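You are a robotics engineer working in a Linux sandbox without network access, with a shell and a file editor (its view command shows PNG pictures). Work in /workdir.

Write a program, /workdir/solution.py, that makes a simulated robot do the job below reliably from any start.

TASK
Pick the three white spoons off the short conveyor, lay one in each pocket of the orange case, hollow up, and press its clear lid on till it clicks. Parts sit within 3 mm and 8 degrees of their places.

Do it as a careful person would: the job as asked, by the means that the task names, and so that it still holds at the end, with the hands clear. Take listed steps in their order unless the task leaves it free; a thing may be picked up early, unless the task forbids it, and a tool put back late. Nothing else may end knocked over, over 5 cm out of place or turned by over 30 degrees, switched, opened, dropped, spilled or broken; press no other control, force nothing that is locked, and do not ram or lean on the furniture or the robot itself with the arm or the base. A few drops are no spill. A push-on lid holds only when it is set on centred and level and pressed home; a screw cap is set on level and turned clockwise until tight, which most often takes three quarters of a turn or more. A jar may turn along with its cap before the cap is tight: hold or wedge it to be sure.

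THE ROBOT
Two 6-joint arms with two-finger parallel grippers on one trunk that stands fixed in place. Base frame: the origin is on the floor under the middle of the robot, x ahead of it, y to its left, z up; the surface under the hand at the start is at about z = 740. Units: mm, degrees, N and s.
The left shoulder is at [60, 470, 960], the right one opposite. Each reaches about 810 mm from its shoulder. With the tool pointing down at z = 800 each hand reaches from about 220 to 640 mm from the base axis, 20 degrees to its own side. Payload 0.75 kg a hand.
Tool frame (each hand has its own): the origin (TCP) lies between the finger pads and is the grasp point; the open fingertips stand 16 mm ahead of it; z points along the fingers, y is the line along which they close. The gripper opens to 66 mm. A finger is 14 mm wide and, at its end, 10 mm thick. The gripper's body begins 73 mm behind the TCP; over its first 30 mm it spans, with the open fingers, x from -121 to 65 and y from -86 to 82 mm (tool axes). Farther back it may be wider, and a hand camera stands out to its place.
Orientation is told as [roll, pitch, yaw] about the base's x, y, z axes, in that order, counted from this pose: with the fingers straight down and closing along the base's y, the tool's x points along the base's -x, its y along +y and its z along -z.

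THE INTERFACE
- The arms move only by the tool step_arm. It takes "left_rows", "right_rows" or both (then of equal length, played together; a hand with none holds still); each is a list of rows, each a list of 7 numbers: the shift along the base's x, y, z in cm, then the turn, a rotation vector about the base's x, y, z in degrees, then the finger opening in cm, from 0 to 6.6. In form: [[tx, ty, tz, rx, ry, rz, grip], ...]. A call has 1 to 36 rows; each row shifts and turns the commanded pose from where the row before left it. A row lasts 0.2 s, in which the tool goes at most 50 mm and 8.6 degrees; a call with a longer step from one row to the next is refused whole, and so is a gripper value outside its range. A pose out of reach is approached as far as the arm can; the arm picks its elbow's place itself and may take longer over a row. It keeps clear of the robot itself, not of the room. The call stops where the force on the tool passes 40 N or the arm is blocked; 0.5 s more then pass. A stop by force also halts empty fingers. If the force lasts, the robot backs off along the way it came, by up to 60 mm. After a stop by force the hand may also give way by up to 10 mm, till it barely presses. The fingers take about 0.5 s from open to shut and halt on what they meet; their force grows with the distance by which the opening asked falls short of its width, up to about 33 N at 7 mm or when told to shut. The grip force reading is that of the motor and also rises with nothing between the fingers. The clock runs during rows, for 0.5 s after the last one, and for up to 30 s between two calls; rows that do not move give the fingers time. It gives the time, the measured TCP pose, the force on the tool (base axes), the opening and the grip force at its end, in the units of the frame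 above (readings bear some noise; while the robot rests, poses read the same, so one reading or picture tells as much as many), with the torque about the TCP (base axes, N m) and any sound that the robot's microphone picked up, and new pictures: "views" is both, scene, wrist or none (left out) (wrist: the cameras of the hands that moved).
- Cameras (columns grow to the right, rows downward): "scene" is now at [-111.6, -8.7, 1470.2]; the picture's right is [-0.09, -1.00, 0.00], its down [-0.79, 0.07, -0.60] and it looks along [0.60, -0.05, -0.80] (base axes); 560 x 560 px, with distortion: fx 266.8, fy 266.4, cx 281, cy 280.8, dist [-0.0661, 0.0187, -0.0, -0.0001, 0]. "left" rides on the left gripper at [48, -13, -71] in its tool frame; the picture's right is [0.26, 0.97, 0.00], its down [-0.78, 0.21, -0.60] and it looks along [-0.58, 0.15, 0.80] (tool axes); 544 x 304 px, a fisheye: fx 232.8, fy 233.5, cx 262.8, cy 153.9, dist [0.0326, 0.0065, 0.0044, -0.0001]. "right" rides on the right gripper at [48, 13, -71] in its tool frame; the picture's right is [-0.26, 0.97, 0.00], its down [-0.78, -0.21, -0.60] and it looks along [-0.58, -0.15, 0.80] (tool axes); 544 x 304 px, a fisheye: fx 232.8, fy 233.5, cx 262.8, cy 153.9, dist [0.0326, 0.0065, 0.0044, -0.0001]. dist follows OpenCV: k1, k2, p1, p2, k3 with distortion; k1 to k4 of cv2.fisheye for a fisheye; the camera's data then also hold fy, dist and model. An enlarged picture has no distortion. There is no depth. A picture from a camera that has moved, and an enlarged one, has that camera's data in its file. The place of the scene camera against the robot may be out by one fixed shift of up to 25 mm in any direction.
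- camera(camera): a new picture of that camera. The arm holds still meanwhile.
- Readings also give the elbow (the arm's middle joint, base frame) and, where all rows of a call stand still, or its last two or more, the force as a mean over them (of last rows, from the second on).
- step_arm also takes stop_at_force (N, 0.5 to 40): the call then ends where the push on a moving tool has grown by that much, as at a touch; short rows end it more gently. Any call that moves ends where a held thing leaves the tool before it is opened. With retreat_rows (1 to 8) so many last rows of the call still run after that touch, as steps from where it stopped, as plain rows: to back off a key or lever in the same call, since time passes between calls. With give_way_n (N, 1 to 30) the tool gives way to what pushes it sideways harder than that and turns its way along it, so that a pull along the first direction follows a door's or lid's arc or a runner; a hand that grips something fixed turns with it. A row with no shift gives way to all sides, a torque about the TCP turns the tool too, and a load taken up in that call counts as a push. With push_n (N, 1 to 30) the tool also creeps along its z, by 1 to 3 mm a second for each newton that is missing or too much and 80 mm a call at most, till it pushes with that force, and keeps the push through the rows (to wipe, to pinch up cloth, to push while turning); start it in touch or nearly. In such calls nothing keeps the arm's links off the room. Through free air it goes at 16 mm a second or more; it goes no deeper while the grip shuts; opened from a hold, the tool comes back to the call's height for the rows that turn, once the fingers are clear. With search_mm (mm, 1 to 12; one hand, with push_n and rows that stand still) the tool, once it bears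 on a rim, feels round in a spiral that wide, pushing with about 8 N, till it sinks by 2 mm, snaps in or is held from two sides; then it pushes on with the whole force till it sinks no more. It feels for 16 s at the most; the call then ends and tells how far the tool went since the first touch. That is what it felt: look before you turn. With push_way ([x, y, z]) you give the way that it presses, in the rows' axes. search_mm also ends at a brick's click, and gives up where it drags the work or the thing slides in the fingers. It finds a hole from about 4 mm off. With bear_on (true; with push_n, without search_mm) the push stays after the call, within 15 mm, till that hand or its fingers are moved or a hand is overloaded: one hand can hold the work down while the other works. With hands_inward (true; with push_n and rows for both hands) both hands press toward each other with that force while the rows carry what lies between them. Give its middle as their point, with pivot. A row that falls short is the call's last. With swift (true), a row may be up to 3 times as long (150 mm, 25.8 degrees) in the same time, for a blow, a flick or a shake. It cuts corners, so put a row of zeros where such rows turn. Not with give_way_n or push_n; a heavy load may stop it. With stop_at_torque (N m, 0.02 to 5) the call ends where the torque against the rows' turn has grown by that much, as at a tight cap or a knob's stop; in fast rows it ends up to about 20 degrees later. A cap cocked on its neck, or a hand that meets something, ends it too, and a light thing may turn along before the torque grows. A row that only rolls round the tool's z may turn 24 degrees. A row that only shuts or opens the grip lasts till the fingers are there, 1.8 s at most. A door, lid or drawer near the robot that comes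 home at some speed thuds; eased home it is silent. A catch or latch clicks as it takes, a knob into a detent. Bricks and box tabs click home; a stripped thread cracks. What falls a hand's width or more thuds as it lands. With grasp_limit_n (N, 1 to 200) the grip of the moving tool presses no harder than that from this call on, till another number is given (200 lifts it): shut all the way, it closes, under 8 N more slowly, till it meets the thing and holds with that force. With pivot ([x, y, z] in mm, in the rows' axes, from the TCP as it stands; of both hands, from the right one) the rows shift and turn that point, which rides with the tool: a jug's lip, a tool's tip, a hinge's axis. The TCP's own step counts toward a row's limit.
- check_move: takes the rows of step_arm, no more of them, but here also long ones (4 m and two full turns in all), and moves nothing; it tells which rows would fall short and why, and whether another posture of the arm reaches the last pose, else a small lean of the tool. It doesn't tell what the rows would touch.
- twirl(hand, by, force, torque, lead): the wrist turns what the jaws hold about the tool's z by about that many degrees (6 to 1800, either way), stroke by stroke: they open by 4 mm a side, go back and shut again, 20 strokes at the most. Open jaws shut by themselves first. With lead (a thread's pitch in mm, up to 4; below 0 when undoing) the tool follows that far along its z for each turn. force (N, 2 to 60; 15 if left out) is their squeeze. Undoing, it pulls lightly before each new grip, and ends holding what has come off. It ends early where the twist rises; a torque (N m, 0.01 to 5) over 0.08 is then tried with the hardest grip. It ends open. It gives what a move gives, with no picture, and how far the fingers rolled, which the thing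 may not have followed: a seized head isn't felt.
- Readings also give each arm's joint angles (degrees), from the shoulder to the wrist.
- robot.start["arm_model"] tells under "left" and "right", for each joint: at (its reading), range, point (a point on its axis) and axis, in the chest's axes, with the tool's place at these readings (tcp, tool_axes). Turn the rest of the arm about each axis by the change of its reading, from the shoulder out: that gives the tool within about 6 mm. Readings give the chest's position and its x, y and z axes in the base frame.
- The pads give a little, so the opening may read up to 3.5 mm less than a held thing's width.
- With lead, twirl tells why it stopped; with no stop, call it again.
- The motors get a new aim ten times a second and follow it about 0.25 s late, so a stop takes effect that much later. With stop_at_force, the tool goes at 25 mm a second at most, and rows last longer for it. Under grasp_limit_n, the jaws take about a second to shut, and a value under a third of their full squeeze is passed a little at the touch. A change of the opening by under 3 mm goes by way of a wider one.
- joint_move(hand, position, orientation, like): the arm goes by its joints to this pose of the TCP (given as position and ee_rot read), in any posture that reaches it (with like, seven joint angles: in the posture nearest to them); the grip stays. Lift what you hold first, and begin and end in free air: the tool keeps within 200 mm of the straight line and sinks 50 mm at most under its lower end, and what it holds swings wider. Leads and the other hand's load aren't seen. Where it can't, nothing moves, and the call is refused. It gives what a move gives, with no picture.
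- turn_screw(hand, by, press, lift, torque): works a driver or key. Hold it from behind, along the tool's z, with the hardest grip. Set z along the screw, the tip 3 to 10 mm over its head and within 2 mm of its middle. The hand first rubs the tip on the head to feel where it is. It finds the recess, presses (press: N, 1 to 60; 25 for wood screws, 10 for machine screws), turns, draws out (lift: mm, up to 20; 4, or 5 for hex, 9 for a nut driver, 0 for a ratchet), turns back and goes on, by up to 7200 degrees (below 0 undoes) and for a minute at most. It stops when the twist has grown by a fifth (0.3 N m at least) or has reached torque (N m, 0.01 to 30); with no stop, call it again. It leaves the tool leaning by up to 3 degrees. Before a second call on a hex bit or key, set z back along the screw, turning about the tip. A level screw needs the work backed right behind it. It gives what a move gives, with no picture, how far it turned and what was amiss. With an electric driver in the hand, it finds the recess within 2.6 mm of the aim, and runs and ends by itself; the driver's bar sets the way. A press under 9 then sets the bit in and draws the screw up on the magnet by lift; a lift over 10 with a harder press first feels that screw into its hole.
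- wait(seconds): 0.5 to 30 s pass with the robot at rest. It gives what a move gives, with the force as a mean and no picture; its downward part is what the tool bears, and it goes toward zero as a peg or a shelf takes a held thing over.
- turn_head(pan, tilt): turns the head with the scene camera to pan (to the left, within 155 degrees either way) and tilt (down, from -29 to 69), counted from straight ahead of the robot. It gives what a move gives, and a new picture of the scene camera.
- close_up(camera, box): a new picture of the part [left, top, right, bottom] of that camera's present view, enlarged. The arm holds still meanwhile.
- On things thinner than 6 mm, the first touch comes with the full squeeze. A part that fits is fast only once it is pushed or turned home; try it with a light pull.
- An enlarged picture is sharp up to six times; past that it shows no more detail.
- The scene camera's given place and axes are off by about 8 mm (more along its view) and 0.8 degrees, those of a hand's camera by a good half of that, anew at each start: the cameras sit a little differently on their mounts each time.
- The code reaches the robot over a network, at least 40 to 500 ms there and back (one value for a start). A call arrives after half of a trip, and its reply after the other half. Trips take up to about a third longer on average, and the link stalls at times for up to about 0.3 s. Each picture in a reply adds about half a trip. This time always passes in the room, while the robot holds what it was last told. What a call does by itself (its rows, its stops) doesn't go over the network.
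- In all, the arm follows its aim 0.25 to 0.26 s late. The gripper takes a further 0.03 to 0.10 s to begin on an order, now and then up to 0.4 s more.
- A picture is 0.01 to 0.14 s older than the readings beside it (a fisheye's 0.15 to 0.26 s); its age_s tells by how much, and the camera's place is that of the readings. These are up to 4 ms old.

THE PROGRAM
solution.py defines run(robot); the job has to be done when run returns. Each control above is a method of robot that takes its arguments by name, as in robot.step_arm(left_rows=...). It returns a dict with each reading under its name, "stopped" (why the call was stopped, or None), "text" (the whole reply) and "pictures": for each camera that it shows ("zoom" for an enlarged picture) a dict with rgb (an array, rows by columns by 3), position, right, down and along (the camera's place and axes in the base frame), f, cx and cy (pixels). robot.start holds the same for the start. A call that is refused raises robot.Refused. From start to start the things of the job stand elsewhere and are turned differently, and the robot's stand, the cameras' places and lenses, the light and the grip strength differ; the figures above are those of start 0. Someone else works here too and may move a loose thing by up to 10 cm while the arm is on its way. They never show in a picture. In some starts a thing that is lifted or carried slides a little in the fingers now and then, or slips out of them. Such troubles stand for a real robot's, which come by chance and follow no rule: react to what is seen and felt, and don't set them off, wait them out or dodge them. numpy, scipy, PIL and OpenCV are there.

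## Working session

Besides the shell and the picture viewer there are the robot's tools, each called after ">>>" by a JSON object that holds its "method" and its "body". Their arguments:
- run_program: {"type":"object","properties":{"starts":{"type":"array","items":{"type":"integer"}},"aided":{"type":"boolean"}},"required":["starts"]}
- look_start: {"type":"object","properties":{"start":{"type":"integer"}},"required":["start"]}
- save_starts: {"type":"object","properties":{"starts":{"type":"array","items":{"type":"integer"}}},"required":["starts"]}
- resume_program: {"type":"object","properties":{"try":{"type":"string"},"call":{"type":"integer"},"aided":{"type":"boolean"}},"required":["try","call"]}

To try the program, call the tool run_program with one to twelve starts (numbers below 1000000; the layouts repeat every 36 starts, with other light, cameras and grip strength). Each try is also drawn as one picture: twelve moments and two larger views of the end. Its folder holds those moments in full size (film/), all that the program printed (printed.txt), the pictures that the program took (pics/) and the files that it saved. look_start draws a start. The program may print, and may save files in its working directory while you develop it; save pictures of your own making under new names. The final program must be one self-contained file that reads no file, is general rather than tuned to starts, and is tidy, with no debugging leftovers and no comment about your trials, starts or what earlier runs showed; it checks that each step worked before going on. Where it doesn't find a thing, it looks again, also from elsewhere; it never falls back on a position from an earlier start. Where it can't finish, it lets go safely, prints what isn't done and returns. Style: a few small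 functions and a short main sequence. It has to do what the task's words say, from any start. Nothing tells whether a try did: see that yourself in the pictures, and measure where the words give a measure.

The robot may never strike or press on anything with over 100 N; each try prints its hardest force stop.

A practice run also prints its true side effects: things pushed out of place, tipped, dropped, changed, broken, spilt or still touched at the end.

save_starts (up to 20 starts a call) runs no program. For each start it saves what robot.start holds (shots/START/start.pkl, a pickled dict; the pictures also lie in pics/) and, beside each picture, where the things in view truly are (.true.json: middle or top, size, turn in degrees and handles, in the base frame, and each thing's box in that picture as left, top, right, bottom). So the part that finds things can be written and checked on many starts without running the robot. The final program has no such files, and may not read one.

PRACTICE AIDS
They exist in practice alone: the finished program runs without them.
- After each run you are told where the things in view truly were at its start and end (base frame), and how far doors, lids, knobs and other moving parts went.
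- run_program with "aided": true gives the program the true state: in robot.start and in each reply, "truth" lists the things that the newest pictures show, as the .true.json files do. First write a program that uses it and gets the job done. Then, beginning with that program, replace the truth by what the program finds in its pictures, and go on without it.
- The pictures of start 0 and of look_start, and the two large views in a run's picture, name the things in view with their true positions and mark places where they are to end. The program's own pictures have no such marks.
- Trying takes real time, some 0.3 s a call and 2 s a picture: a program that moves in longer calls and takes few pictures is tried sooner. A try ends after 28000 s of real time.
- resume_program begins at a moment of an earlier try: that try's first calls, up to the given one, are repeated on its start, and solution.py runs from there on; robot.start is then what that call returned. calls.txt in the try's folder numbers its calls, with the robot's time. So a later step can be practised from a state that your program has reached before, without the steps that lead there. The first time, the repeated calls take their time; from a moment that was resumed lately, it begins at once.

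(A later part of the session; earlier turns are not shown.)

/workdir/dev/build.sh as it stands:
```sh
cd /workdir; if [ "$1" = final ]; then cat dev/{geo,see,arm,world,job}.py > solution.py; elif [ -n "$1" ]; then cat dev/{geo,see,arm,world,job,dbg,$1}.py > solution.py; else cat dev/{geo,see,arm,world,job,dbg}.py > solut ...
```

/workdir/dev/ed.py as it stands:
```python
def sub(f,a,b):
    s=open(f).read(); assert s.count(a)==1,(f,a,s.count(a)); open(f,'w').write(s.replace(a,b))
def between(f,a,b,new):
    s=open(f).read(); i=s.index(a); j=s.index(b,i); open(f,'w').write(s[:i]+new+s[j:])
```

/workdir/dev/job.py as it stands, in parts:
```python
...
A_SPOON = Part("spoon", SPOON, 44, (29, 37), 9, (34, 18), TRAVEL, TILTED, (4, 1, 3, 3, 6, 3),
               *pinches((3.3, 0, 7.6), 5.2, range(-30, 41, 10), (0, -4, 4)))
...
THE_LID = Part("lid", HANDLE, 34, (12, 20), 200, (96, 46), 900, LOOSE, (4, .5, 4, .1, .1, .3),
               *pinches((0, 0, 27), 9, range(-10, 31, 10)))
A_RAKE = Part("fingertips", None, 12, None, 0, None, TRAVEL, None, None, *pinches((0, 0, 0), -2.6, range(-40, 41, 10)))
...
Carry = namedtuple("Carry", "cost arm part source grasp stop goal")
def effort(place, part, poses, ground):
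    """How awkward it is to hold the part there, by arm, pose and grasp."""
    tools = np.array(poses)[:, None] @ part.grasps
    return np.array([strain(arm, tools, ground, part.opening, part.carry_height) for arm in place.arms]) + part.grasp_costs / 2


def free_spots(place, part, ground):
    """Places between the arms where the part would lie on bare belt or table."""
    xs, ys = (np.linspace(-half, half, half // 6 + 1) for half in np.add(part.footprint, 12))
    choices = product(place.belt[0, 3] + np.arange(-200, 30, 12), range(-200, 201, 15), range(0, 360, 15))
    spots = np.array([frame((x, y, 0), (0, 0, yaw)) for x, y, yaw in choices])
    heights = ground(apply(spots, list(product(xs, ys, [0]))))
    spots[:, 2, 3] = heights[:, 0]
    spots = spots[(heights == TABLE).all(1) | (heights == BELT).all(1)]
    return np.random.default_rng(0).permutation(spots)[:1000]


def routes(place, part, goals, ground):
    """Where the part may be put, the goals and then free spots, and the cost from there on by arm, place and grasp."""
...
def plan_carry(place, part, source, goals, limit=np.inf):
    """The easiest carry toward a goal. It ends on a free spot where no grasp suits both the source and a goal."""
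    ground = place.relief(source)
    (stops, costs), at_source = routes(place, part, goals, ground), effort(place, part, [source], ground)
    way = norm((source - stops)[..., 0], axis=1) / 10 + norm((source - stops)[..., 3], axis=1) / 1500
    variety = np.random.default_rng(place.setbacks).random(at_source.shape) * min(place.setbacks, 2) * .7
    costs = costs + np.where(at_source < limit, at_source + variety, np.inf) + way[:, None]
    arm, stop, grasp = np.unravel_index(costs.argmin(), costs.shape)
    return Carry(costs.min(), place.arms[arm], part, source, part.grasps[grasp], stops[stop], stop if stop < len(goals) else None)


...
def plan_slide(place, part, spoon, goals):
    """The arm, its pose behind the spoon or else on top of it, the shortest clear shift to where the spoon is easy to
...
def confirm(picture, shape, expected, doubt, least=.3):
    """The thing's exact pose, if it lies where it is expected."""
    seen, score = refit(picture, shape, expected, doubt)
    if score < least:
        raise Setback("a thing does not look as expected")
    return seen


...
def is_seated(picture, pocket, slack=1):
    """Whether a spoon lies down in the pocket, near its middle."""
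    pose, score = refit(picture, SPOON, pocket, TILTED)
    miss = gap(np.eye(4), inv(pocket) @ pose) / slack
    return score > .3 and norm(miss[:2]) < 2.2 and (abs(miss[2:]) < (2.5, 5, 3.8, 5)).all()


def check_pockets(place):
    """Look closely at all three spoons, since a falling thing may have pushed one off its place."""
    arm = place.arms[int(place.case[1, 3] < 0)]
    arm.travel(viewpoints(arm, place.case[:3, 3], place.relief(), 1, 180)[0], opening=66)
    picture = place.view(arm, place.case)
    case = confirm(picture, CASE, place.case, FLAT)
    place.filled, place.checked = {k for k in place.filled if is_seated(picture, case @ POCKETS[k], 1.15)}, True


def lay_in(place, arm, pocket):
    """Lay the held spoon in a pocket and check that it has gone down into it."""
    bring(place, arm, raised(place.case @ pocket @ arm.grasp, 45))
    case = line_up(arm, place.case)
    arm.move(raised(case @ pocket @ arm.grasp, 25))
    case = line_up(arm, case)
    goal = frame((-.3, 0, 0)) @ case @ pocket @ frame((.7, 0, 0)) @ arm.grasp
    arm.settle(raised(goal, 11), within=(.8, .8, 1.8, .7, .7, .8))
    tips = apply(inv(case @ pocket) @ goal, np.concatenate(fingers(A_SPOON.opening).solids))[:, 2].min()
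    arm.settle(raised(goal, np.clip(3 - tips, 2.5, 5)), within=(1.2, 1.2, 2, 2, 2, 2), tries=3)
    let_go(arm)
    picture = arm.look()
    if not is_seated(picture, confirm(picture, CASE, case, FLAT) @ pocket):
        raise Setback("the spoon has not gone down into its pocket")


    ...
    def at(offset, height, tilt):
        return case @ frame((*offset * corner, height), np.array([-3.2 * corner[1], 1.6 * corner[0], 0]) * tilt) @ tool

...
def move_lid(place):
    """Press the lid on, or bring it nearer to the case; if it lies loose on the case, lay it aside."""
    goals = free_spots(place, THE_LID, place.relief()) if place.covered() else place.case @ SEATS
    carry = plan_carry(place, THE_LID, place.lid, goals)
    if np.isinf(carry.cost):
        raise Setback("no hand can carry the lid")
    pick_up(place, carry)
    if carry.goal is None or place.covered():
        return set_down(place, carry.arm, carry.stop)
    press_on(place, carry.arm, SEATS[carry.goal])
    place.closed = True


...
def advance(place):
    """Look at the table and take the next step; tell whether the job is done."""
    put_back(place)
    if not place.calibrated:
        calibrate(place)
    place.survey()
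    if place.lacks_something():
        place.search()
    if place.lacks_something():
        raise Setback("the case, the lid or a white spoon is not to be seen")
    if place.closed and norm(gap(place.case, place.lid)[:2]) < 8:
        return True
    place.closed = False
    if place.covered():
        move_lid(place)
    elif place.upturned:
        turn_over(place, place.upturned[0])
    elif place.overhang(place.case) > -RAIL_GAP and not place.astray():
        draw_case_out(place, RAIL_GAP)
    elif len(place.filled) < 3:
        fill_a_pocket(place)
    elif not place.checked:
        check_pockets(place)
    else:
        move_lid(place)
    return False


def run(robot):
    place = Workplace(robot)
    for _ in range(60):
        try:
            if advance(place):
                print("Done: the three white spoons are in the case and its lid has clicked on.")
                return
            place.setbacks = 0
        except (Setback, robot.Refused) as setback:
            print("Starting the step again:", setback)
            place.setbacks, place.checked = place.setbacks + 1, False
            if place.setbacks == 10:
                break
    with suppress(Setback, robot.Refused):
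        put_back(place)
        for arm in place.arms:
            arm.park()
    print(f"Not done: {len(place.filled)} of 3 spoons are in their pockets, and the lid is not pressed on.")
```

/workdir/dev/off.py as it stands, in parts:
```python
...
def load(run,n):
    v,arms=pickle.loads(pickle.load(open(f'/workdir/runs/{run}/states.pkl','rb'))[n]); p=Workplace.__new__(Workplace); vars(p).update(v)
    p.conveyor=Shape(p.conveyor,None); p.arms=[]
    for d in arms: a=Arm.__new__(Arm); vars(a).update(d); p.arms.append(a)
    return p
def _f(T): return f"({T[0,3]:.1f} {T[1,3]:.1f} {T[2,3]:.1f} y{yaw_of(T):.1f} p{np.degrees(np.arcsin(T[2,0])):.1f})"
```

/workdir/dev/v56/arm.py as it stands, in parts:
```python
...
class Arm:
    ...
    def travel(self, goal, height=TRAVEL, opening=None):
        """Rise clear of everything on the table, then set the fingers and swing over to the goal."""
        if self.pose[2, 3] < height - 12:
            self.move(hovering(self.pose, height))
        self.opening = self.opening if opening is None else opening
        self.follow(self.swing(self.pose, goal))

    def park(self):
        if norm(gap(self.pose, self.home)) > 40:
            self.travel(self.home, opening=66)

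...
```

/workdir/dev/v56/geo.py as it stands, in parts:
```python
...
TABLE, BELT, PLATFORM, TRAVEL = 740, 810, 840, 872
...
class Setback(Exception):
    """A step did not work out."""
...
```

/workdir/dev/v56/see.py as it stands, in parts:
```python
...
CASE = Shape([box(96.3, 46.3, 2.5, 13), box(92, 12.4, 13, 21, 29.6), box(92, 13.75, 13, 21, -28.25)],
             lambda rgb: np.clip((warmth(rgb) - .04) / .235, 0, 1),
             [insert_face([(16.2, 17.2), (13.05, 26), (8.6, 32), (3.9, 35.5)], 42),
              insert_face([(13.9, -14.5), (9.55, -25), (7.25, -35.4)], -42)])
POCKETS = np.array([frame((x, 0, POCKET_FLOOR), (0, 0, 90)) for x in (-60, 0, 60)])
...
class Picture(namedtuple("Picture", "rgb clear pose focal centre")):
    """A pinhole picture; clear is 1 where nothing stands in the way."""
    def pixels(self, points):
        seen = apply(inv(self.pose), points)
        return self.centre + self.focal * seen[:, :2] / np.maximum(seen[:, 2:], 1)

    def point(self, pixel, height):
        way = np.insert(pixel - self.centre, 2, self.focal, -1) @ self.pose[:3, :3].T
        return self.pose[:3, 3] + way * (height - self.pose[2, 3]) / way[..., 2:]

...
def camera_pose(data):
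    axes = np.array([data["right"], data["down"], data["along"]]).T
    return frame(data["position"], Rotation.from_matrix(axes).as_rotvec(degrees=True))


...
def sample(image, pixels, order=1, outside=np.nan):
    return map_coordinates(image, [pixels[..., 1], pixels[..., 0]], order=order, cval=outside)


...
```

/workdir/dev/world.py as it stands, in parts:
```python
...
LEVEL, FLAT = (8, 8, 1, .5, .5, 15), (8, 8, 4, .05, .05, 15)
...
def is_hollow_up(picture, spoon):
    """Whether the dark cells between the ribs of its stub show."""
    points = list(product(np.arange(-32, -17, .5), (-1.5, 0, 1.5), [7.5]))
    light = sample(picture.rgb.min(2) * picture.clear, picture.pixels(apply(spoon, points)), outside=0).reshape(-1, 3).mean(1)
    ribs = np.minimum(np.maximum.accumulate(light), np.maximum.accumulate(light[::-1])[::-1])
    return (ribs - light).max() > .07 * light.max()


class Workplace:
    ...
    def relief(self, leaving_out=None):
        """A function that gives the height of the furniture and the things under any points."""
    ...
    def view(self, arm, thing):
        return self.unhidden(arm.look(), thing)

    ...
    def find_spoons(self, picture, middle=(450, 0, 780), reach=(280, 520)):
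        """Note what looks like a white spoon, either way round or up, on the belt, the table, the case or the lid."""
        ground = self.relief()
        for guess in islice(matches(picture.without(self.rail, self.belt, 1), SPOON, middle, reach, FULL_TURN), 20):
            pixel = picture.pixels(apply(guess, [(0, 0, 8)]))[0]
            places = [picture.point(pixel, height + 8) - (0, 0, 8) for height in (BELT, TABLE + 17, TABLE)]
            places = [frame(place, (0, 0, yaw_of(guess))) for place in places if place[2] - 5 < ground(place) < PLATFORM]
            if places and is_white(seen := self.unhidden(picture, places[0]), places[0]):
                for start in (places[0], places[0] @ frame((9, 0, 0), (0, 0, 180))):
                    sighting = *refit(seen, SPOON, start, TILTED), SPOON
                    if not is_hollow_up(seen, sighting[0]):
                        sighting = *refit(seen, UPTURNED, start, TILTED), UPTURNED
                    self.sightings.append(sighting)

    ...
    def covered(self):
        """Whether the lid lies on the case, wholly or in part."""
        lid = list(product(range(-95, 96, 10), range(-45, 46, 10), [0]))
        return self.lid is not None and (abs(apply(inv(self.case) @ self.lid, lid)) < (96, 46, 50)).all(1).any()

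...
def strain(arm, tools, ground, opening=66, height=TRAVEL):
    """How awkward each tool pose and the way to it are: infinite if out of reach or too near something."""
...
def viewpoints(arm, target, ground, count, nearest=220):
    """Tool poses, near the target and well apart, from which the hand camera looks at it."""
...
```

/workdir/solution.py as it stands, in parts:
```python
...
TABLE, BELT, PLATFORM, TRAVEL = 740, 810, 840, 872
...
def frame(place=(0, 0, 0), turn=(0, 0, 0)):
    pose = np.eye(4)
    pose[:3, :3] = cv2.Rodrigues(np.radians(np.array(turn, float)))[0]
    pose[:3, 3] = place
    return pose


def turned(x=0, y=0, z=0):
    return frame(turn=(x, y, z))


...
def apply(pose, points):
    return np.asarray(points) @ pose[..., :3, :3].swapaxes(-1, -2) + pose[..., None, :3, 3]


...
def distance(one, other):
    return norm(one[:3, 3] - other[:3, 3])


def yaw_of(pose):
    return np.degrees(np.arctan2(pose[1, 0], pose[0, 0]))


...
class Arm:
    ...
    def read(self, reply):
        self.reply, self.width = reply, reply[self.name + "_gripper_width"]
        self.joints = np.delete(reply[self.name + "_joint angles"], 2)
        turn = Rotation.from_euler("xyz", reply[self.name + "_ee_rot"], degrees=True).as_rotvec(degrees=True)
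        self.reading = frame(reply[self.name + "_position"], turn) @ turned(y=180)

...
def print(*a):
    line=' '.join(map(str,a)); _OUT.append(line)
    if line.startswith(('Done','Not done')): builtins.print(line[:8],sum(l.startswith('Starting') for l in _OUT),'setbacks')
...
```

```bash
cd /workdir; cut -c1-240 runs/057*/dbg.txt | head -90
```

```text
survey 4 567.0 case (335.8 106.6 740.1 y-73.7 r0.3 p0.0) lid (339.6 -58.9 740.0 y91.5 r0.0 p0.0) [] {0, 1, 2} tilts [((337.0, 104.0, 760.0), 8), ((355.0, 54.0, 761.0), 35)]
plan 4 lid left cost 1.0 from (339.6 -58.9 740.0 y91.5 r0.0 p0.0) lean 20 roll 0 to (480.2 10.0 810.0 y90.0 r0.0 p0.0) 3
    6 case lid (331.7 -62.0 742.9 y96.9 r0.0 p0.0) d [-7.9 -3.1  2.9  5.3] 0.47 true [336.0, -60.0, 767.0] y-84.0 t6
    8 case lid (332.1 -60.2 750.0 y96.9 r0.9 p0.6) d [0.4 1.8 7.1 0.1] 0.89 true [336.0, -60.0, 767.0] y-84.0 t6
      settle 12 4 [ 0.1  0.9 -0.4  0.2  0.3  0.1] [-0.5, 0.1, -3.7]
    gripped 13 15.0 32.7
survey 23 636.7 case (335.8 106.5 740.2 y-73.8 r0.2 p0.1) lid (546.7 7.2 740.0 y89.3 r-0.0 p0.0) [(332, 105, 757, 15)] {0, 2} true [337.0, 104.0, 760.0] y16.0 t8 tilts [((337.0, 104.0, 760.0), 8), ((356.0, 52.0, 758.0), 5)]
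plan 23 spoon left cost -0.3 from (332.2 105.4 756.9 y15.4 r0.0 p0.0) lean -0 roll 0 to (335.7 106.5 754.2 y16.2 r-0.1 p0.2) 0
    26 long spoon (332.9 105.2 757.0 y16.4 r0.0 p0.0) d [ 0.7 -0.1  0.1  1.1] 0.83 true [337.0, 104.0, 760.0] y16.0 t8
    28 long spoon (332.7 104.8 756.8 y16.0 r-0.3 p-6.4) d [-0.2 -0.5 -0.1 -0.4] 0.81 true [337.0, 104.0, 760.0] y16.0 t8
      settle 29 1 [ 0.8 -0.8  0.5 -0.5 -0.4  0.2] [0.1, 0.0, 2.8]
    gripped 30 33.0 8.3
    33 held long spoon [-0.1 -0.1 -0.7 -0.3 -7.1 -0.1] 0.81 true [339.0, 105.0, 804.0] y16.0 t8
    33 spoon case (335.1 106.0 739.3 y-73.9 r0.2 p0.1) d [-0.6 -0.5 -0.9 -0.1] 0.74 true [339.0, 105.0, 750.0] y-74.0 t0
    35 held long spoon [-0.1  0.1  0.2 -0.1 -0.5 -0.1] 0.80 true [342.0, 104.0, 787.0] y16.0 t1
    35 spoon case (335.6 106.2 739.4 y-73.6 r0.2 p0.1) d [0.5 0.3 0.1 0.3] 0.61 true [339.0, 105.0, 750.0] y-74.0 t0
      settle 37 2 [-0.4  0.1 -0.5  0.1  0.2 -0.1] [-2.6, 5.7, 2.6]
      settle 38 1 [ 0.6 -1.2  1.1 -0.3 -0.1  0. ] [0.6, 0.7, 2.8]
    41 spoon case (335.6 106.1 739.5 y-73.7 r0.2 p0.1) d [-0.  -0.2  0.1 -0.1] 0.80 true [339.0, 105.0, 750.0] y-74.0 t0
    seated 41 True [-0.  -0.4  0.7 -1.3  0.1  0.2] 0.79 136 (array([ 0., -0.,  1.]), 758.0, 0)
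survey 46 713.9 case (335.8 106.5 740.2 y-73.8 r0.2 p0.1) lid (546.7 7.2 740.0 y89.3 r-0.0 p0.0) [] {0, 1, 2} tilts [((356.0, 52.0, 758.0), 4)]
    48 spoon case (335.2 106.2 739.3 y-73.7 r0.2 p0.1) d [-0.6 -0.3 -0.8  0.1] 0.87 true [339.0, 105.0, 750.0] y-74.0 t0
    seated 48 True [ 1.8  0.9  0.3  1.8  0.5 -0. ] 0.84 207 (array([1.8, 0.8, 0. ]), 758.0, 0)
    seated 48 True [-0.5 -0.4  0.2 -0.4  0.2  0.3] 0.69 205 (array([ 0., -0.,  1.]), 758.0, 0)
    seated 48 False [ 1.4  3.6 -0.1  0.7  0.3  5.2] 0.80 219 (array([1.7, 4.4, 5. ]), 758.0, 4)
survey 52 760.7 case (335.8 106.5 740.2 y-73.8 r0.2 p0.1) lid (546.7 7.2 740.0 y89.1 r-0.0 p0.0) [(351, 53, 757, 21)] {0, 1} true [356.0, 52.0, 758.0] y21.0 t4 tilts [((356.0, 52.0, 758.0), 4)]
plan 52 spoon left cost -0.1 from (350.8 53.4 756.8 y20.7 r0.0 p0.0) lean 10 roll 0 to (352.5 48.9 754.2 y16.2 r-0.1 p0.2) 0
    54 long spoon (352.4 53.2 755.9 y21.8 r0.0 p0.0) d [ 1.6 -0.1 -0.9  1.1] 0.77 true [356.0, 52.0, 758.0] y21.0 t4
    56 long spoon (352.6 52.9 755.3 y21.7 r4.0 p1.4) d [ 0.2 -0.4 -0.6 -0.1] 0.81 true [356.0, 52.0, 758.0] y21.0 t4
      settle 58 2 [ 0.1  1.  -0.3  0.1 -0.   0.4] [-3.3, 4.6, 2.4]
    gripped 59 32.5 8.0
    62 held long spoon [-0.9  0.1 -0.1  1.6 -0.1 -1.9] 0.80 true [357.0, 47.0, 805.0] y19.0 t6
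    62 spoon case (335.0 107.2 739.4 y-74.1 r0.2 p0.1) d [-0.8  0.7 -0.8 -0.3] 0.89 true [339.0, 106.0, 750.0] y-74.0 t0
    64 held long spoon [ 0.1 -0.1 -0.   0.8  0.1  0.1] 0.81 true [355.0, 47.0, 789.0] y16.0 t4
    64 spoon case (335.3 106.8 739.2 y-74.1 r0.2 p0.1) d [ 0.3 -0.4 -0.2 -0. ] 0.73 true [339.0, 106.0, 750.0] y-74.0 t0
      settle 70 6 [ 0.3 -0.2 -0.3  0.  -0.2  0.2] [4.5, -7.8, -4.7]
      settle 73 3 [-0.3 -0.3 -1.2  0.1  0.1 -0.1] [-0.7, 0.4, -2.8]
    76 spoon case (335.1 107.2 739.5 y-74.1 r0.2 p0.1) d [-0.2  0.4  0.3 -0. ] 0.83 true [339.0, 106.0, 750.0] y-74.0 t0
    seated 76 True [ 0.6 -0.3  0.5 -1.2  0.5 -0.1] 0.79 135 (array([0.6, 0.5, 0. ]), 758.0, 0)
survey 81 843.2 case (335.2 107.6 740.2 y-74.2 r0.3 p0.1) lid (546.7 7.2 740.0 y89.3 r-0.0 p0.0) [] {0, 1, 2} tilts []
Starting the step again: no hand can carry the lid
survey 84 843.2 case (335.2 107.6 740.2 y-74.2 r0.3 p0.1) lid (546.7 7.2 740.0 y89.2 r-0.0 p0.0) [] {0, 1, 2} tilts []
    86 spoon case (334.8 107.2 739.4 y-74.0 r0.3 p0.1) d [-0.4 -0.3 -0.8  0.1] 0.86 true [339.0, 106.0, 750.0] y-74.0 t0
    seated 86 True [ 2.   0.9  0.2  1.8  0.3 -0.2] 0.84 206 (array([1.8, 0.8, 0. ]), 758.0, 0)
    seated 86 True [-0.5 -0.4  0.2 -0.4  0.5  0.3] 0.69 203 (array([ 0., -0.,  0.]), 758.0, 0)
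    seated 86 True [ 0.1 -0.4  0.  -1.9  0.4  0.3] 0.82 218 (array([0.6, 0.5, 0. ]), 758.0, 0)
survey 90 916.2 case (335.2 107.6 740.2 y-74.2 r0.3 p0.1) lid (546.7 7.2 740.0 y89.1 r-0.0 p0.0) [] {0, 1, 2} tilts []
Starting the step again: no hand can carry the lid
survey 93 916.2 case (335.2 107.6 740.2 y-74.2 r0.3 p0.1) lid (546.7 7.2 740.0 y89.4 r-0.0 p0.0) [] {0, 1, 2} tilts []
    95 spoon case (334.7 107.4 739.4 y-74.0 r0.3 p0.1) d [-0.5 -0.2 -0.8  0.1] 0.86 true [339.0, 106.0, 750.0] y-74.0 t0
    seated 95 True [ 1.9  0.8  0.2  1.6  0.2 -0.1] 0.83 206 (array([1.8, 0.8, 0. ]), 758.0, 0)
    seated 95 True [-0.5 -0.4  0.1  0.1  0.2  0.3] 0.69 203 (array([ 0., -0.,  0.]), 758.0, 0)
    seated 95 True [ 0.1 -0.4 -0.  -1.9  0.1  0.4] 0.82 218 (array([0.6, 0.5, 0. ]), 758.0, 0)
survey 99 992.0 case (335.2 107.6 740.2 y-74.2 r0.3 p0.1) lid (546.7 7.2 740.0 y89.1 r-0.0 p0.0) [] {0, 1, 2} tilts []
Starting the step again: no hand can carry the lid
survey 102 992.0 case (335.2 107.6 740.2 y-74.2 r0.3 p0.1) lid (546.7 7.2 740.0 y89.1 r-0.0 p0.0) [] {0, 1, 2} tilts []
    104 spoon case (334.9 107.2 739.4 y-74.1 r0.3 p0.1) d [-0.4 -0.4 -0.8  0.1] 0.83 true [339.0, 106.0, 750.0] y-74.0 t0
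    seated 104 True [ 1.9  0.9  0.3  1.6  0.3 -0. ] 0.83 206 (array([1.8, 0.8, 0. ]), 758.0, 0)
    seated 104 True [-0.5 -0.4  0.3 -0.2  0.3  0.3] 0.69 203 (array([ 0., -0.,  0.]), 758.0, 0)
    seated 104 True [ 0.2 -0.5  0.  -2.   0.3  0.4] 0.82 218 (array([0.6, 0.5, 0. ]), 758.0, 0)
survey 108 1074.0 case (335.2 107.6 740.2 y-74.2 r0.3 p0.1) lid (546.7 7.2 740.0 y89.1 r-0.0 p0.0) [] {0, 1, 2} tilts []
Starting the step again: no hand can carry the lid
survey 111 1074.0 case (335.2 107.6 740.2 y-74.2 r0.3 p0.1) lid (546.7 7.2 740.0 y89.3 r-0.0 p0.0) [] {0, 1, 2} tilts []
    113 spoon case (334.6 107.3 739.4 y-74.1 r0.3 p0.1) d [-0.6 -0.3 -0.8  0. ] 0.85 true [339.0, 106.0, 750.0] y-74.0 t0
    seated 113 True [ 1.9  0.9  0.2  1.8  0.2 -0.2] 0.84 206 (array([1.8, 0.8, 0. ]), 758.0, 0)
    seated 113 True [-0.5 -0.4  0.2 -0.   0.2  0.2] 0.69 204 (array([ 0., -0.,  0.]), 758.0, 0)
    seated 113 True [ 0.2 -0.5 -0.  -1.7  0.3  0.4] 0.81 218 (array([0.6, 0.5, 0. ]), 758.0, 0)
survey 117 1156.0 case (335.2 107.6 740.2 y-74.2 r0.3 p0.1) lid (546.7 7.2 740.0 y89.0 r-0.0 p0.0) [] {0, 1, 2} tilts []
Starting the step again: no hand can carry the lid
survey 120 1156.0 case (335.2 107.6 740.2 y-74.2 r0.3 p0.1) lid (546.7 7.2 740.0 y89.2 r-0.0 p0.0) [] {0, 1, 2} tilts []
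    122 spoon case (335.1 107.4 739.4 y-74.1 r0.3 p0.1) d [-0.2 -0.2 -0.8  0. ] 0.85 true [339.0, 106.0, 750.0] y-74.0 t0
    seated 122 True [ 1.9  0.8  0.2  1.7  0.2 -0.1] 0.80 207 (array([1.8, 0.8, 0. ]), 758.0, 0)
    seated 122 True [-0.5 -0.4  0.2 -0.   0.3  0.3] 0.69 204 (array([ 0., -0.,  0.]), 758.0, 0)
    seated 122 True [ 0.1 -0.5 -0.  -2.   0.2  0.5] 0.81 218 (array([0.6, 0.5, 0. ]), 758.0, 0)
survey 126 1237.5 case (335.2 107.6 740.2 y-74.2 r0.3 p0.1) lid (546.7 7.2 740.0 y89.2 r-0.0 p0.0) [] {0, 1, 2} tilts []
Starting the step again: no hand can carry the lid
survey 129 1237.5 case (335.2 107.6 740.2 y-74.2 r0.3 p0.1) lid (546.7 7.2 740.0 y89.1 r-0.0 p0.0) [] {0, 1, 2} tilts []
    131 spoon case (334.8 107.1 739.3 y-74.1 r0.3 p0.1) d [-0.4 -0.4 -0.9  0.1] 0.86 true [339.0, 106.0, 750.0] y-74.0 t0
    seated 131 True [ 1.9  0.9  0.2  2.2  0.5 -0.1] 0.84 206 (array([1.8, 0.8, 0. ]), 758.0, 0)
    seated 131 True [-0.5 -0.4  0.3 -0.2  0.3  0.3] 0.66 203 (array([ 0., -0.,  0.]), 758.0, 0)
    seated 131 True [ 0.1 -0.4  0.1 -1.8  0.2  0.2] 0.82 218 (array([0.6, 0.5, 0. ]), 758.0, 0)
survey 135 1319.2 case (335.2 107.6 740.2 y-74.2 r0.3 p0.1) lid (546.7 7.2 740.0 y89.2 r-0.0 p0.0) [] {0, 1, 2} tilts []
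Starting the step again: no hand can carry the lid
survey 138 1319.2 case (335.2 107.6 740.2 y-74.2 r0.3 p0.1) lid (546.7 7.2 740.0 y89.1 r-0.0 p0.0) [] {0, 1, 2} tilts []
    140 spoon case (334.8 107.3 739.3 y-74.0 r0.3 p0.1) d [-0.4 -0.2 -0.9  0.1] 0.85 true [339.0, 106.0, 750.0] y-74.0 t0
    seated 140 True [ 1.9  0.9  0.2  1.8  0.3 -0.1] 0.85 207 (array([1.8, 0.8, 0. ]), 758.0, 0)
    seated 140 True [-0.6 -0.4  0.2 -0.1  0.1  0.3] 0.69 204 (array([ 0., -0.,  0.]), 758.0, 0)
    seated 140 True [ 0.1 -0.4  0.  -1.8  0.4  0.2] 0.82 219 (array([0.6, 0.5, 0. ]), 758.0, 0)
survey 144 1397.2 case (335.2 107.6 740.2 y-74.2 r0.3 p0.1) lid (546.7 7.2 740.0 y89.4 r-0.0 p0.0) [] {0, 1, 2} tilts []
Starting the step again: no hand can carry the lid
```

```bash
cd /workdir/dev && python3 - <<'EOF'
from ed import *
sub('job.py','''    """Places between the arms where the part would lie on bare belt or table."""''','''    """Places between the arms where the part would lie on the bare table or, if it is a spoon, on the bare belt."""''')
sub('job.py','''(heights == TABLE).all(1) | (heights == BELT).all(1)]''','''(heights == TABLE).all(1) | (heights == BELT).all(1) & (part is not THE_LID)]''')
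between('job.py','def check_pockets(place):','def lay_in(','''def check_pockets(place):
    """Look closely at the pockets, since a falling thing may have pushed a spoon off its place."""
    arm = place.arms[int(place.case[1, 3] < 0)]
    arm.travel(viewpoints(arm, place.case[:3, 3], place.relief(), 1, 180)[0], opening=66)
    picture = place.view(arm, place.case)
    arm.park()
    pockets = confirm(picture, CASE, place.case, FLAT) @ POCKETS
    place.filled, place.checked = {k for k in place.filled if is_seated(picture, pockets[k], 1.15)}, True
    return len(place.filled) == 3


''')
sub('job.py','''    elif not place.checked:
        check_pockets(place)
    else:
        move_lid(place)
''','''    elif place.checked or check_pockets(place):
        move_lid(place)
''')
sub('job.py','for _ in range(60):','for _ in range(50):')
EOF
cd .. && bash dev/build.sh final && awk 'length>120{print FILENAME":"FNR": "$0}' dev/{geo,see,arm,world,job}.py
```

```text
1108 solution.py
dev/see.py:33:     corners = [(-92, edge), (-92, mouth), *((x + k, y) for k in (-60, 0, 60) for x, y in notch), (92, mouth), (92, edge)]
dev/world.py:5: HAND = np.array([(68, 25, -60), (60, 25, -110), (65, 50, -75), (30, 86, -73), (-30, 86, -73), (-75, 50, -78), (-121, 45, -88), (-121, 45, -150)])
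dev/world.py:6: FINGER = np.array([(x * s, y, z) for s in (-1, 1) for x, y, z in ((7, 0, 16), (7, 10, 16), (12, 15, -7), (18, 22, -30))])
dev/world.py:18:     light = sample(picture.rgb.min(2) * picture.clear, picture.pixels(apply(spoon, points)), outside=0).reshape(-1, 3).mean(1)
dev/world.py:36:         head = Picture(None, None, self.head_fix @ camera_pose(self.head), self.head["f"], np.array([self.head["cx"], self.head["cy"]]))
dev/world.py:114:             places = [frame(place, (0, 0, yaw_of(guess))) for place in places if place[2] - 5 < ground(place) < PLATFORM]
dev/world.py:241:         case, offsets = frame((*unknown[:2], TABLE), (0, 0, unknown[2])), dict(zip(place.arms, unknown[3:].reshape(2, 6)))
dev/job.py:8:         poses.append(frame(point, (roll, 0, 0)) @ turned(z=yaw) @ frame((corner * np.cos(np.radians(2 * lean)), 0, -depth))
dev/job.py:35:     return np.array([strain(arm, tools, ground, part.opening, part.carry_height) for arm in place.arms]) + part.grasp_costs / 2
dev/job.py:68:     return Carry(costs.min(), place.arms[arm], part, source, part.grasps[grasp], stops[stop], stop if stop < len(goals) else None)
dev/job.py:89:     onward = effort(place, part, moves @ spoon, ground) + routes(place, part, goals, ground)[1].min(1, keepdims=True) / 2
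dev/job.py:90:     costs = 20 * (abs(swept - spoon[2, 3]) > 3).mean((0, 2)) + np.minimum(norm(shifts, axis=1) / 60 + onward.min((0, 2)), 10)
dev/job.py:94:     return place.arms[arm], inv(spoon) @ starts[k] @ A_RAKE.grasps[rake], shifts[k] * (1 + 8 / norm(shifts[k])), forces[k]
dev/job.py:289:     """Slide a spoon that is hard to pinch where it lies to a better place; if it lies behind the case, make room first."""
dev/job.py:323:     """Lay a loose spoon in an empty pocket, first of all one that lies astray on the case; or bring one nearer to it."""
```

```bash
cd /workdir/dev && python3 - <<'EOF'
from ed import *
sub('see.py','''    corners = [(-92, edge), (-92, mouth), *((x + k, y) for k in (-60, 0, 60) for x, y in notch), (92, mouth), (92, edge)]
''','''    notches = [(x + k, y) for k in (-60, 0, 60) for x, y in notch]
    corners = [(-92, edge), (-92, mouth), *notches, (92, mouth), (92, edge)]
''')
sub('world.py','''(-30, 86, -73), (-75, 50, -78), (-121, 45, -88), (-121, 45, -150)])''','''(-30, 86, -73),
                 (-75, 50, -78), (-121, 45, -88), (-121, 45, -150)])''')
sub('world.py','''FINGER = np.array([(x * s, y, z) for s in (-1, 1) for x, y, z in ((7, 0, 16), (7, 10, 16), (12, 15, -7), (18, 22, -30))])''',
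'''FINGER = np.array([(x * side, y, z) for side in (-1, 1)
                   for x, y, z in ((7, 0, 16), (7, 10, 16), (12, 15, -7), (18, 22, -30))])''')
sub('world.py','''    points = list(product(np.arange(-32, -17, .5), (-1.5, 0, 1.5), [7.5]))
    light = sample(picture.rgb.min(2) * picture.clear, picture.pixels(apply(spoon, points)), outside=0).reshape(-1, 3).mean(1)
''','''    pixels = picture.pixels(apply(spoon, list(product(np.arange(-32, -17, .5), (-1.5, 0, 1.5), [7.5]))))
    light = sample(picture.rgb.min(2) * picture.clear, pixels, outside=0).reshape(-1, 3).mean(1)
''')
sub('world.py','''        head = Picture(None, None, self.head_fix @ camera_pose(self.head), self.head["f"], np.array([self.head["cx"], self.head["cy"]]))
''','''        centre = np.array([self.head["cx"], self.head["cy"]])
        head = Picture(None, None, self.head_fix @ camera_pose(self.head), self.head["f"], centre)
''')
sub('world.py','''            places = [picture.point(pixel, height + 8) - (0, 0, 8) for height in (BELT, TABLE + 17, TABLE)]
            places = [frame(place, (0, 0, yaw_of(guess))) for place in places if place[2] - 5 < ground(place) < PLATFORM]
''','''            points = [picture.point(pixel, height + 8) - (0, 0, 8) for height in (BELT, TABLE + 17, TABLE)]
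            places = [frame(at, (0, 0, yaw_of(guess))) for at in points if at[2] - 5 < ground(at) < PLATFORM]
''')
sub('world.py','''        case, offsets = frame((*unknown[:2], TABLE), (0, 0, unknown[2])), dict(zip(place.arms, unknown[3:].reshape(2, 6)))
''','''        case = frame((*unknown[:2], TABLE), (0, 0, unknown[2]))
        offsets = dict(zip(place.arms, unknown[3:].reshape(2, 6)))
''')
sub('job.py','''        poses.append(frame(point, (roll, 0, 0)) @ turned(z=yaw) @ frame((corner * np.cos(np.radians(2 * lean)), 0, -depth))
                     @ turned(y=180 + lean) @ frame((corner, 0, -16)))
''','''        lowest = frame((corner * np.cos(np.radians(2 * lean)), 0, -depth), (0, 180 + lean, 0))
        poses.append(frame(point, (roll, 0, 0)) @ turned(z=yaw) @ lowest @ frame((corner, 0, -16)))
''')
sub('job.py','''    return np.array([strain(arm, tools, ground, part.opening, part.carry_height) for arm in place.arms]) + part.grasp_costs / 2
''','''    strains = [strain(arm, tools, ground, part.opening, part.carry_height) for arm in place.arms]
    return np.array(strains) + part.grasp_costs / 2
''')
sub('job.py','''    return Carry(costs.min(), place.arms[arm], part, source, part.grasps[grasp], stops[stop], stop if stop < len(goals) else None)
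''','''    goal = stop if stop < len(goals) else None
    return Carry(costs.min(), place.arms[arm], part, source, part.grasps[grasp], stops[stop], goal)
''')
sub('job.py','''    onward = effort(place, part, moves @ spoon, ground) + routes(place, part, goals, ground)[1].min(1, keepdims=True) / 2
    costs = 20 * (abs(swept - spoon[2, 3]) > 3).mean((0, 2)) + np.minimum(norm(shifts, axis=1) / 60 + onward.min((0, 2)), 10)
''','''    onward = routes(place, part, goals, ground)[1].min(1, keepdims=True) / 2
    onward = (onward + effort(place, part, moves @ spoon, ground)).min((0, 2))
    costs = 20 * (abs(swept - spoon[2, 3]) > 3).mean((0, 2)) + np.minimum(norm(shifts, axis=1) / 60 + onward, 10)
''')
sub('job.py','''    return place.arms[arm], inv(spoon) @ starts[k] @ A_RAKE.grasps[rake], shifts[k] * (1 + 8 / norm(shifts[k])), forces[k]
''','''    tool = inv(spoon) @ starts[k] @ A_RAKE.grasps[rake]
    return place.arms[arm], tool, shifts[k] * (1 + 8 / norm(shifts[k])), forces[k]
''')
sub('job.py','''"""Slide a spoon that is hard to pinch where it lies to a better place; if it lies behind the case, make room first."""''','''"""Slide a spoon that is hard to pinch to a better place; if it lies behind the case, make room first."""''')
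sub('job.py','''"""Lay a loose spoon in an empty pocket, first of all one that lies astray on the case; or bring one nearer to it."""''','''"""Lay a loose spoon in an empty pocket, first one that lies astray on the case; or bring one nearer to it."""''')
EOF
cd .. && bash dev/build.sh final && awk 'length>120{print FILENAME":"FNR": "$0}' dev/{geo,see,arm,world,job}.py; python3 - <<'EOF'
import numpy as np
def ld(d):
    g={}; exec(''.join(open(f'/workdir/dev/{d}{k}.py').read() for k in ['geo','see','arm','world','job']),g); return g
a,b=ld(''),ld('v56/')
for k in('A_SPOON','AN_UPTURNED','THE_LID','A_RAKE'): print(k,abs(a[k].grasps-b[k].grasps).max())
print(abs(a['HAND']-b['HAND']).max(),abs(a['FINGER']-b['FINGER']).max(),[abs(x-y).max() for x,y in zip(a['CASE'].faces,b['CASE'].faces)])
EOF
python3 -m pyflakes solution.py 2>&1 | head; cat > /tmp/t.py <<'EOF'
exec(open('/workdir/dev/off.py').read())
import time
p=load('056_start98',339) if False else load('056_start79',124); p.checked=False
t=time.time(); print(plan_slide(p,A_SPOON,p.spoons[0],p.case@POCKETS[[1]])[2:],time.time()-t, p.covered())
p=load('056_start104',196); print(p.covered()); c=plan_carry(p,THE_LID,p.lid,free_spots(p,THE_LID,p.relief())); print(c.cost,c.arm.name,_f(c.stop))
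import glob,pickle
n=0
for d in sorted(glob.glob('/workdir/runs/0[345]*/states.pkl')):
    r=d.split('/')[-2]
    for k in pickle.load(open(d,'rb')):
        p=load(r,k)
        if p.case is None or p.closed: continue
        if p.covered():
            c=plan_carry(p,THE_LID,p.lid,free_spots(p,THE_LID,p.relief())); print(r,k,'covered',_f(inv(p.case)@p.lid),round(c.cost,1),_f(c.stop))
        if len(p.filled)==3 and r>'040':
            a=p.arms[int(p.case[1,3]<0)]; T=viewpoints(a,p.case[:3,3],p.relief(),1,180)[0]; n+=1; print(round(distance(T@a.mount,p.case)),end=' ')
EOF
OMP_NUM_THREADS=1 timeout 300 python3 /tmp/t.py
```

```text
1117 solution.py
A_SPOON 0.0
AN_UPTURNED 0.0
THE_LID 0.0
A_RAKE 0.0
0 0 [np.float64(0.0), np.float64(0.0)]
python3.13: No module named pyflakes
(array([ 23.3, -23.3,   0. ]), np.float64(0.0)) 4.157179832458496 False
True
Traceback (most recent call last):
  File "/tmp/t.py", line 5, in <module>
    p=load('056_start104',196); print(p.covered()); c=plan_carry(p,THE_LID,p.lid,free_spots(p,THE_LID,p.relief())); print(c.cost,c.arm.name,_f(c.stop))
                                                      ~~~~~~~~~~^^^^^^^^^^^^^^^^^^^^^^^^^^^^^^^^^^^^^^^^^^^^^^^^^^
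  File "<string>", line 778, in plan_carry
  File "<string>", line 770, in routes
    return umr_minimum(a, axis, None, out, keepdims, initial, where)
ValueError: zero-size array to reduction operation minimum which has no identity
```

```bash
cd /workdir/dev && python3 - <<'EOF'
from ed import *
sub('job.py','''    goals = free_spots(place, THE_LID, place.relief()) if place.covered()''','''    goals = free_spots(place, THE_LID, place.relief(place.lid)) if place.covered()''')
sub('job.py','''    choices = product(place.belt[0, 3] + np.arange(-200, 30, 12), range(-200, 201, 15), range(0, 360, 15))
''','''    side = 166 + part.footprint[0]
    choices = product(place.belt[0, 3] + np.arange(-200, 30, 12), range(-side, side + 1, 15), range(0, 360, 15))
''')
sub('job.py','''    ground = place.relief(source)
''','''    if not len(goals):
        raise Setback(f"there is no room for the {part.name}")
    ground = place.relief(source)
''')
EOF
sed -i 's/free_spots(p,THE_LID,p.relief())/free_spots(p,THE_LID,p.relief(p.lid))/g' /tmp/t.py; cd ..; OMP_NUM_THREADS=1 timeout 300 python3 /tmp/t.py
```

```text
(array([ 23.3, -23.3,   0. ]), np.float64(0.0)) 2.2429356575012207 False
True
-0.27164397384583905 right (324.2 -262.0 740.0 y90.0 p0.0)
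222 222 222 222 222 222 222 222 222 222 263 263 222 222 222 222 222 222 222 263 263 222 222 222 222 222 263 263 222 222 222 056_start104 196 covered (159.8 -45.7 -0.1 y168.0 p0.0) -0.3 (324.2 -262.0 740.0 y90.0 p0.0)
222 222 222 222 222 263 056_start72 68 covered (-121.5 144.2 -0.5 y-44.1 p0.2) -0.7 (379.8 -262.0 740.0 y90.0 p0.0)
056_start72 82 covered (-133.5 132.8 -0.5 y-31.8 p0.1) -0.8 (367.8 -262.0 740.0 y90.0 p0.0)
056_start72 96 covered (-157.3 101.1 -0.1 y-6.7 p0.0) -0.8 (367.8 -262.0 740.0 y90.0 p0.0)
056_start72 112 covered (-160.5 92.1 -0.0 y-1.5 p-0.0) -0.8 (367.8 -262.0 740.0 y90.0 p0.0)
056_start72 141 covered (-160.5 92.2 0.0 y-1.5 p-0.0) -0.8 (367.8 -262.0 740.0 y90.0 p0.0)
056_start72 168 covered (-160.5 92.2 -0.0 y-1.6 p0.0) -0.8 (367.8 -262.0 740.0 y90.0 p0.0)
056_start72 195 covered (-160.4 92.3 0.1 y-1.6 p-0.0) -0.8 (367.8 -262.0 740.0 y90.0 p0.0)
222 222 222 222 222 222 222 222 057_start104 4 covered (160.0 -42.9 0.1 y165.2 p-0.0) -0.2 (324.2 -262.0 740.0 y90.0 p0.0)
222 222 222 222 222 222 222 222 222 222 222 222 222 222 222 222 222 222 222 222 222 222 222 222 222 222 222 222 222 222 222 222 222 222 222 222 222 222 222 222 222 222 222 222 222 222 222 222 222 222 222 222 222 222 222 222 222 222 
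```

```bash
cd /workdir/dev && python3 - <<'EOF'
from ed import *
sub('world.py','< (96, 46, 50)).all(1).any()','< (90, 40, 50)).all(1).any()')
sub('job.py','place.relief(), 1, 180)[0], opening=66)','place.relief(), 1)[0], opening=66)')
EOF
cd .. && bash dev/build.sh final && mkdir -p dev/v58 && cp dev/{geo,see,arm,world,job,dbg}.py dev/v58/
```

```text
1120 solution.py
```

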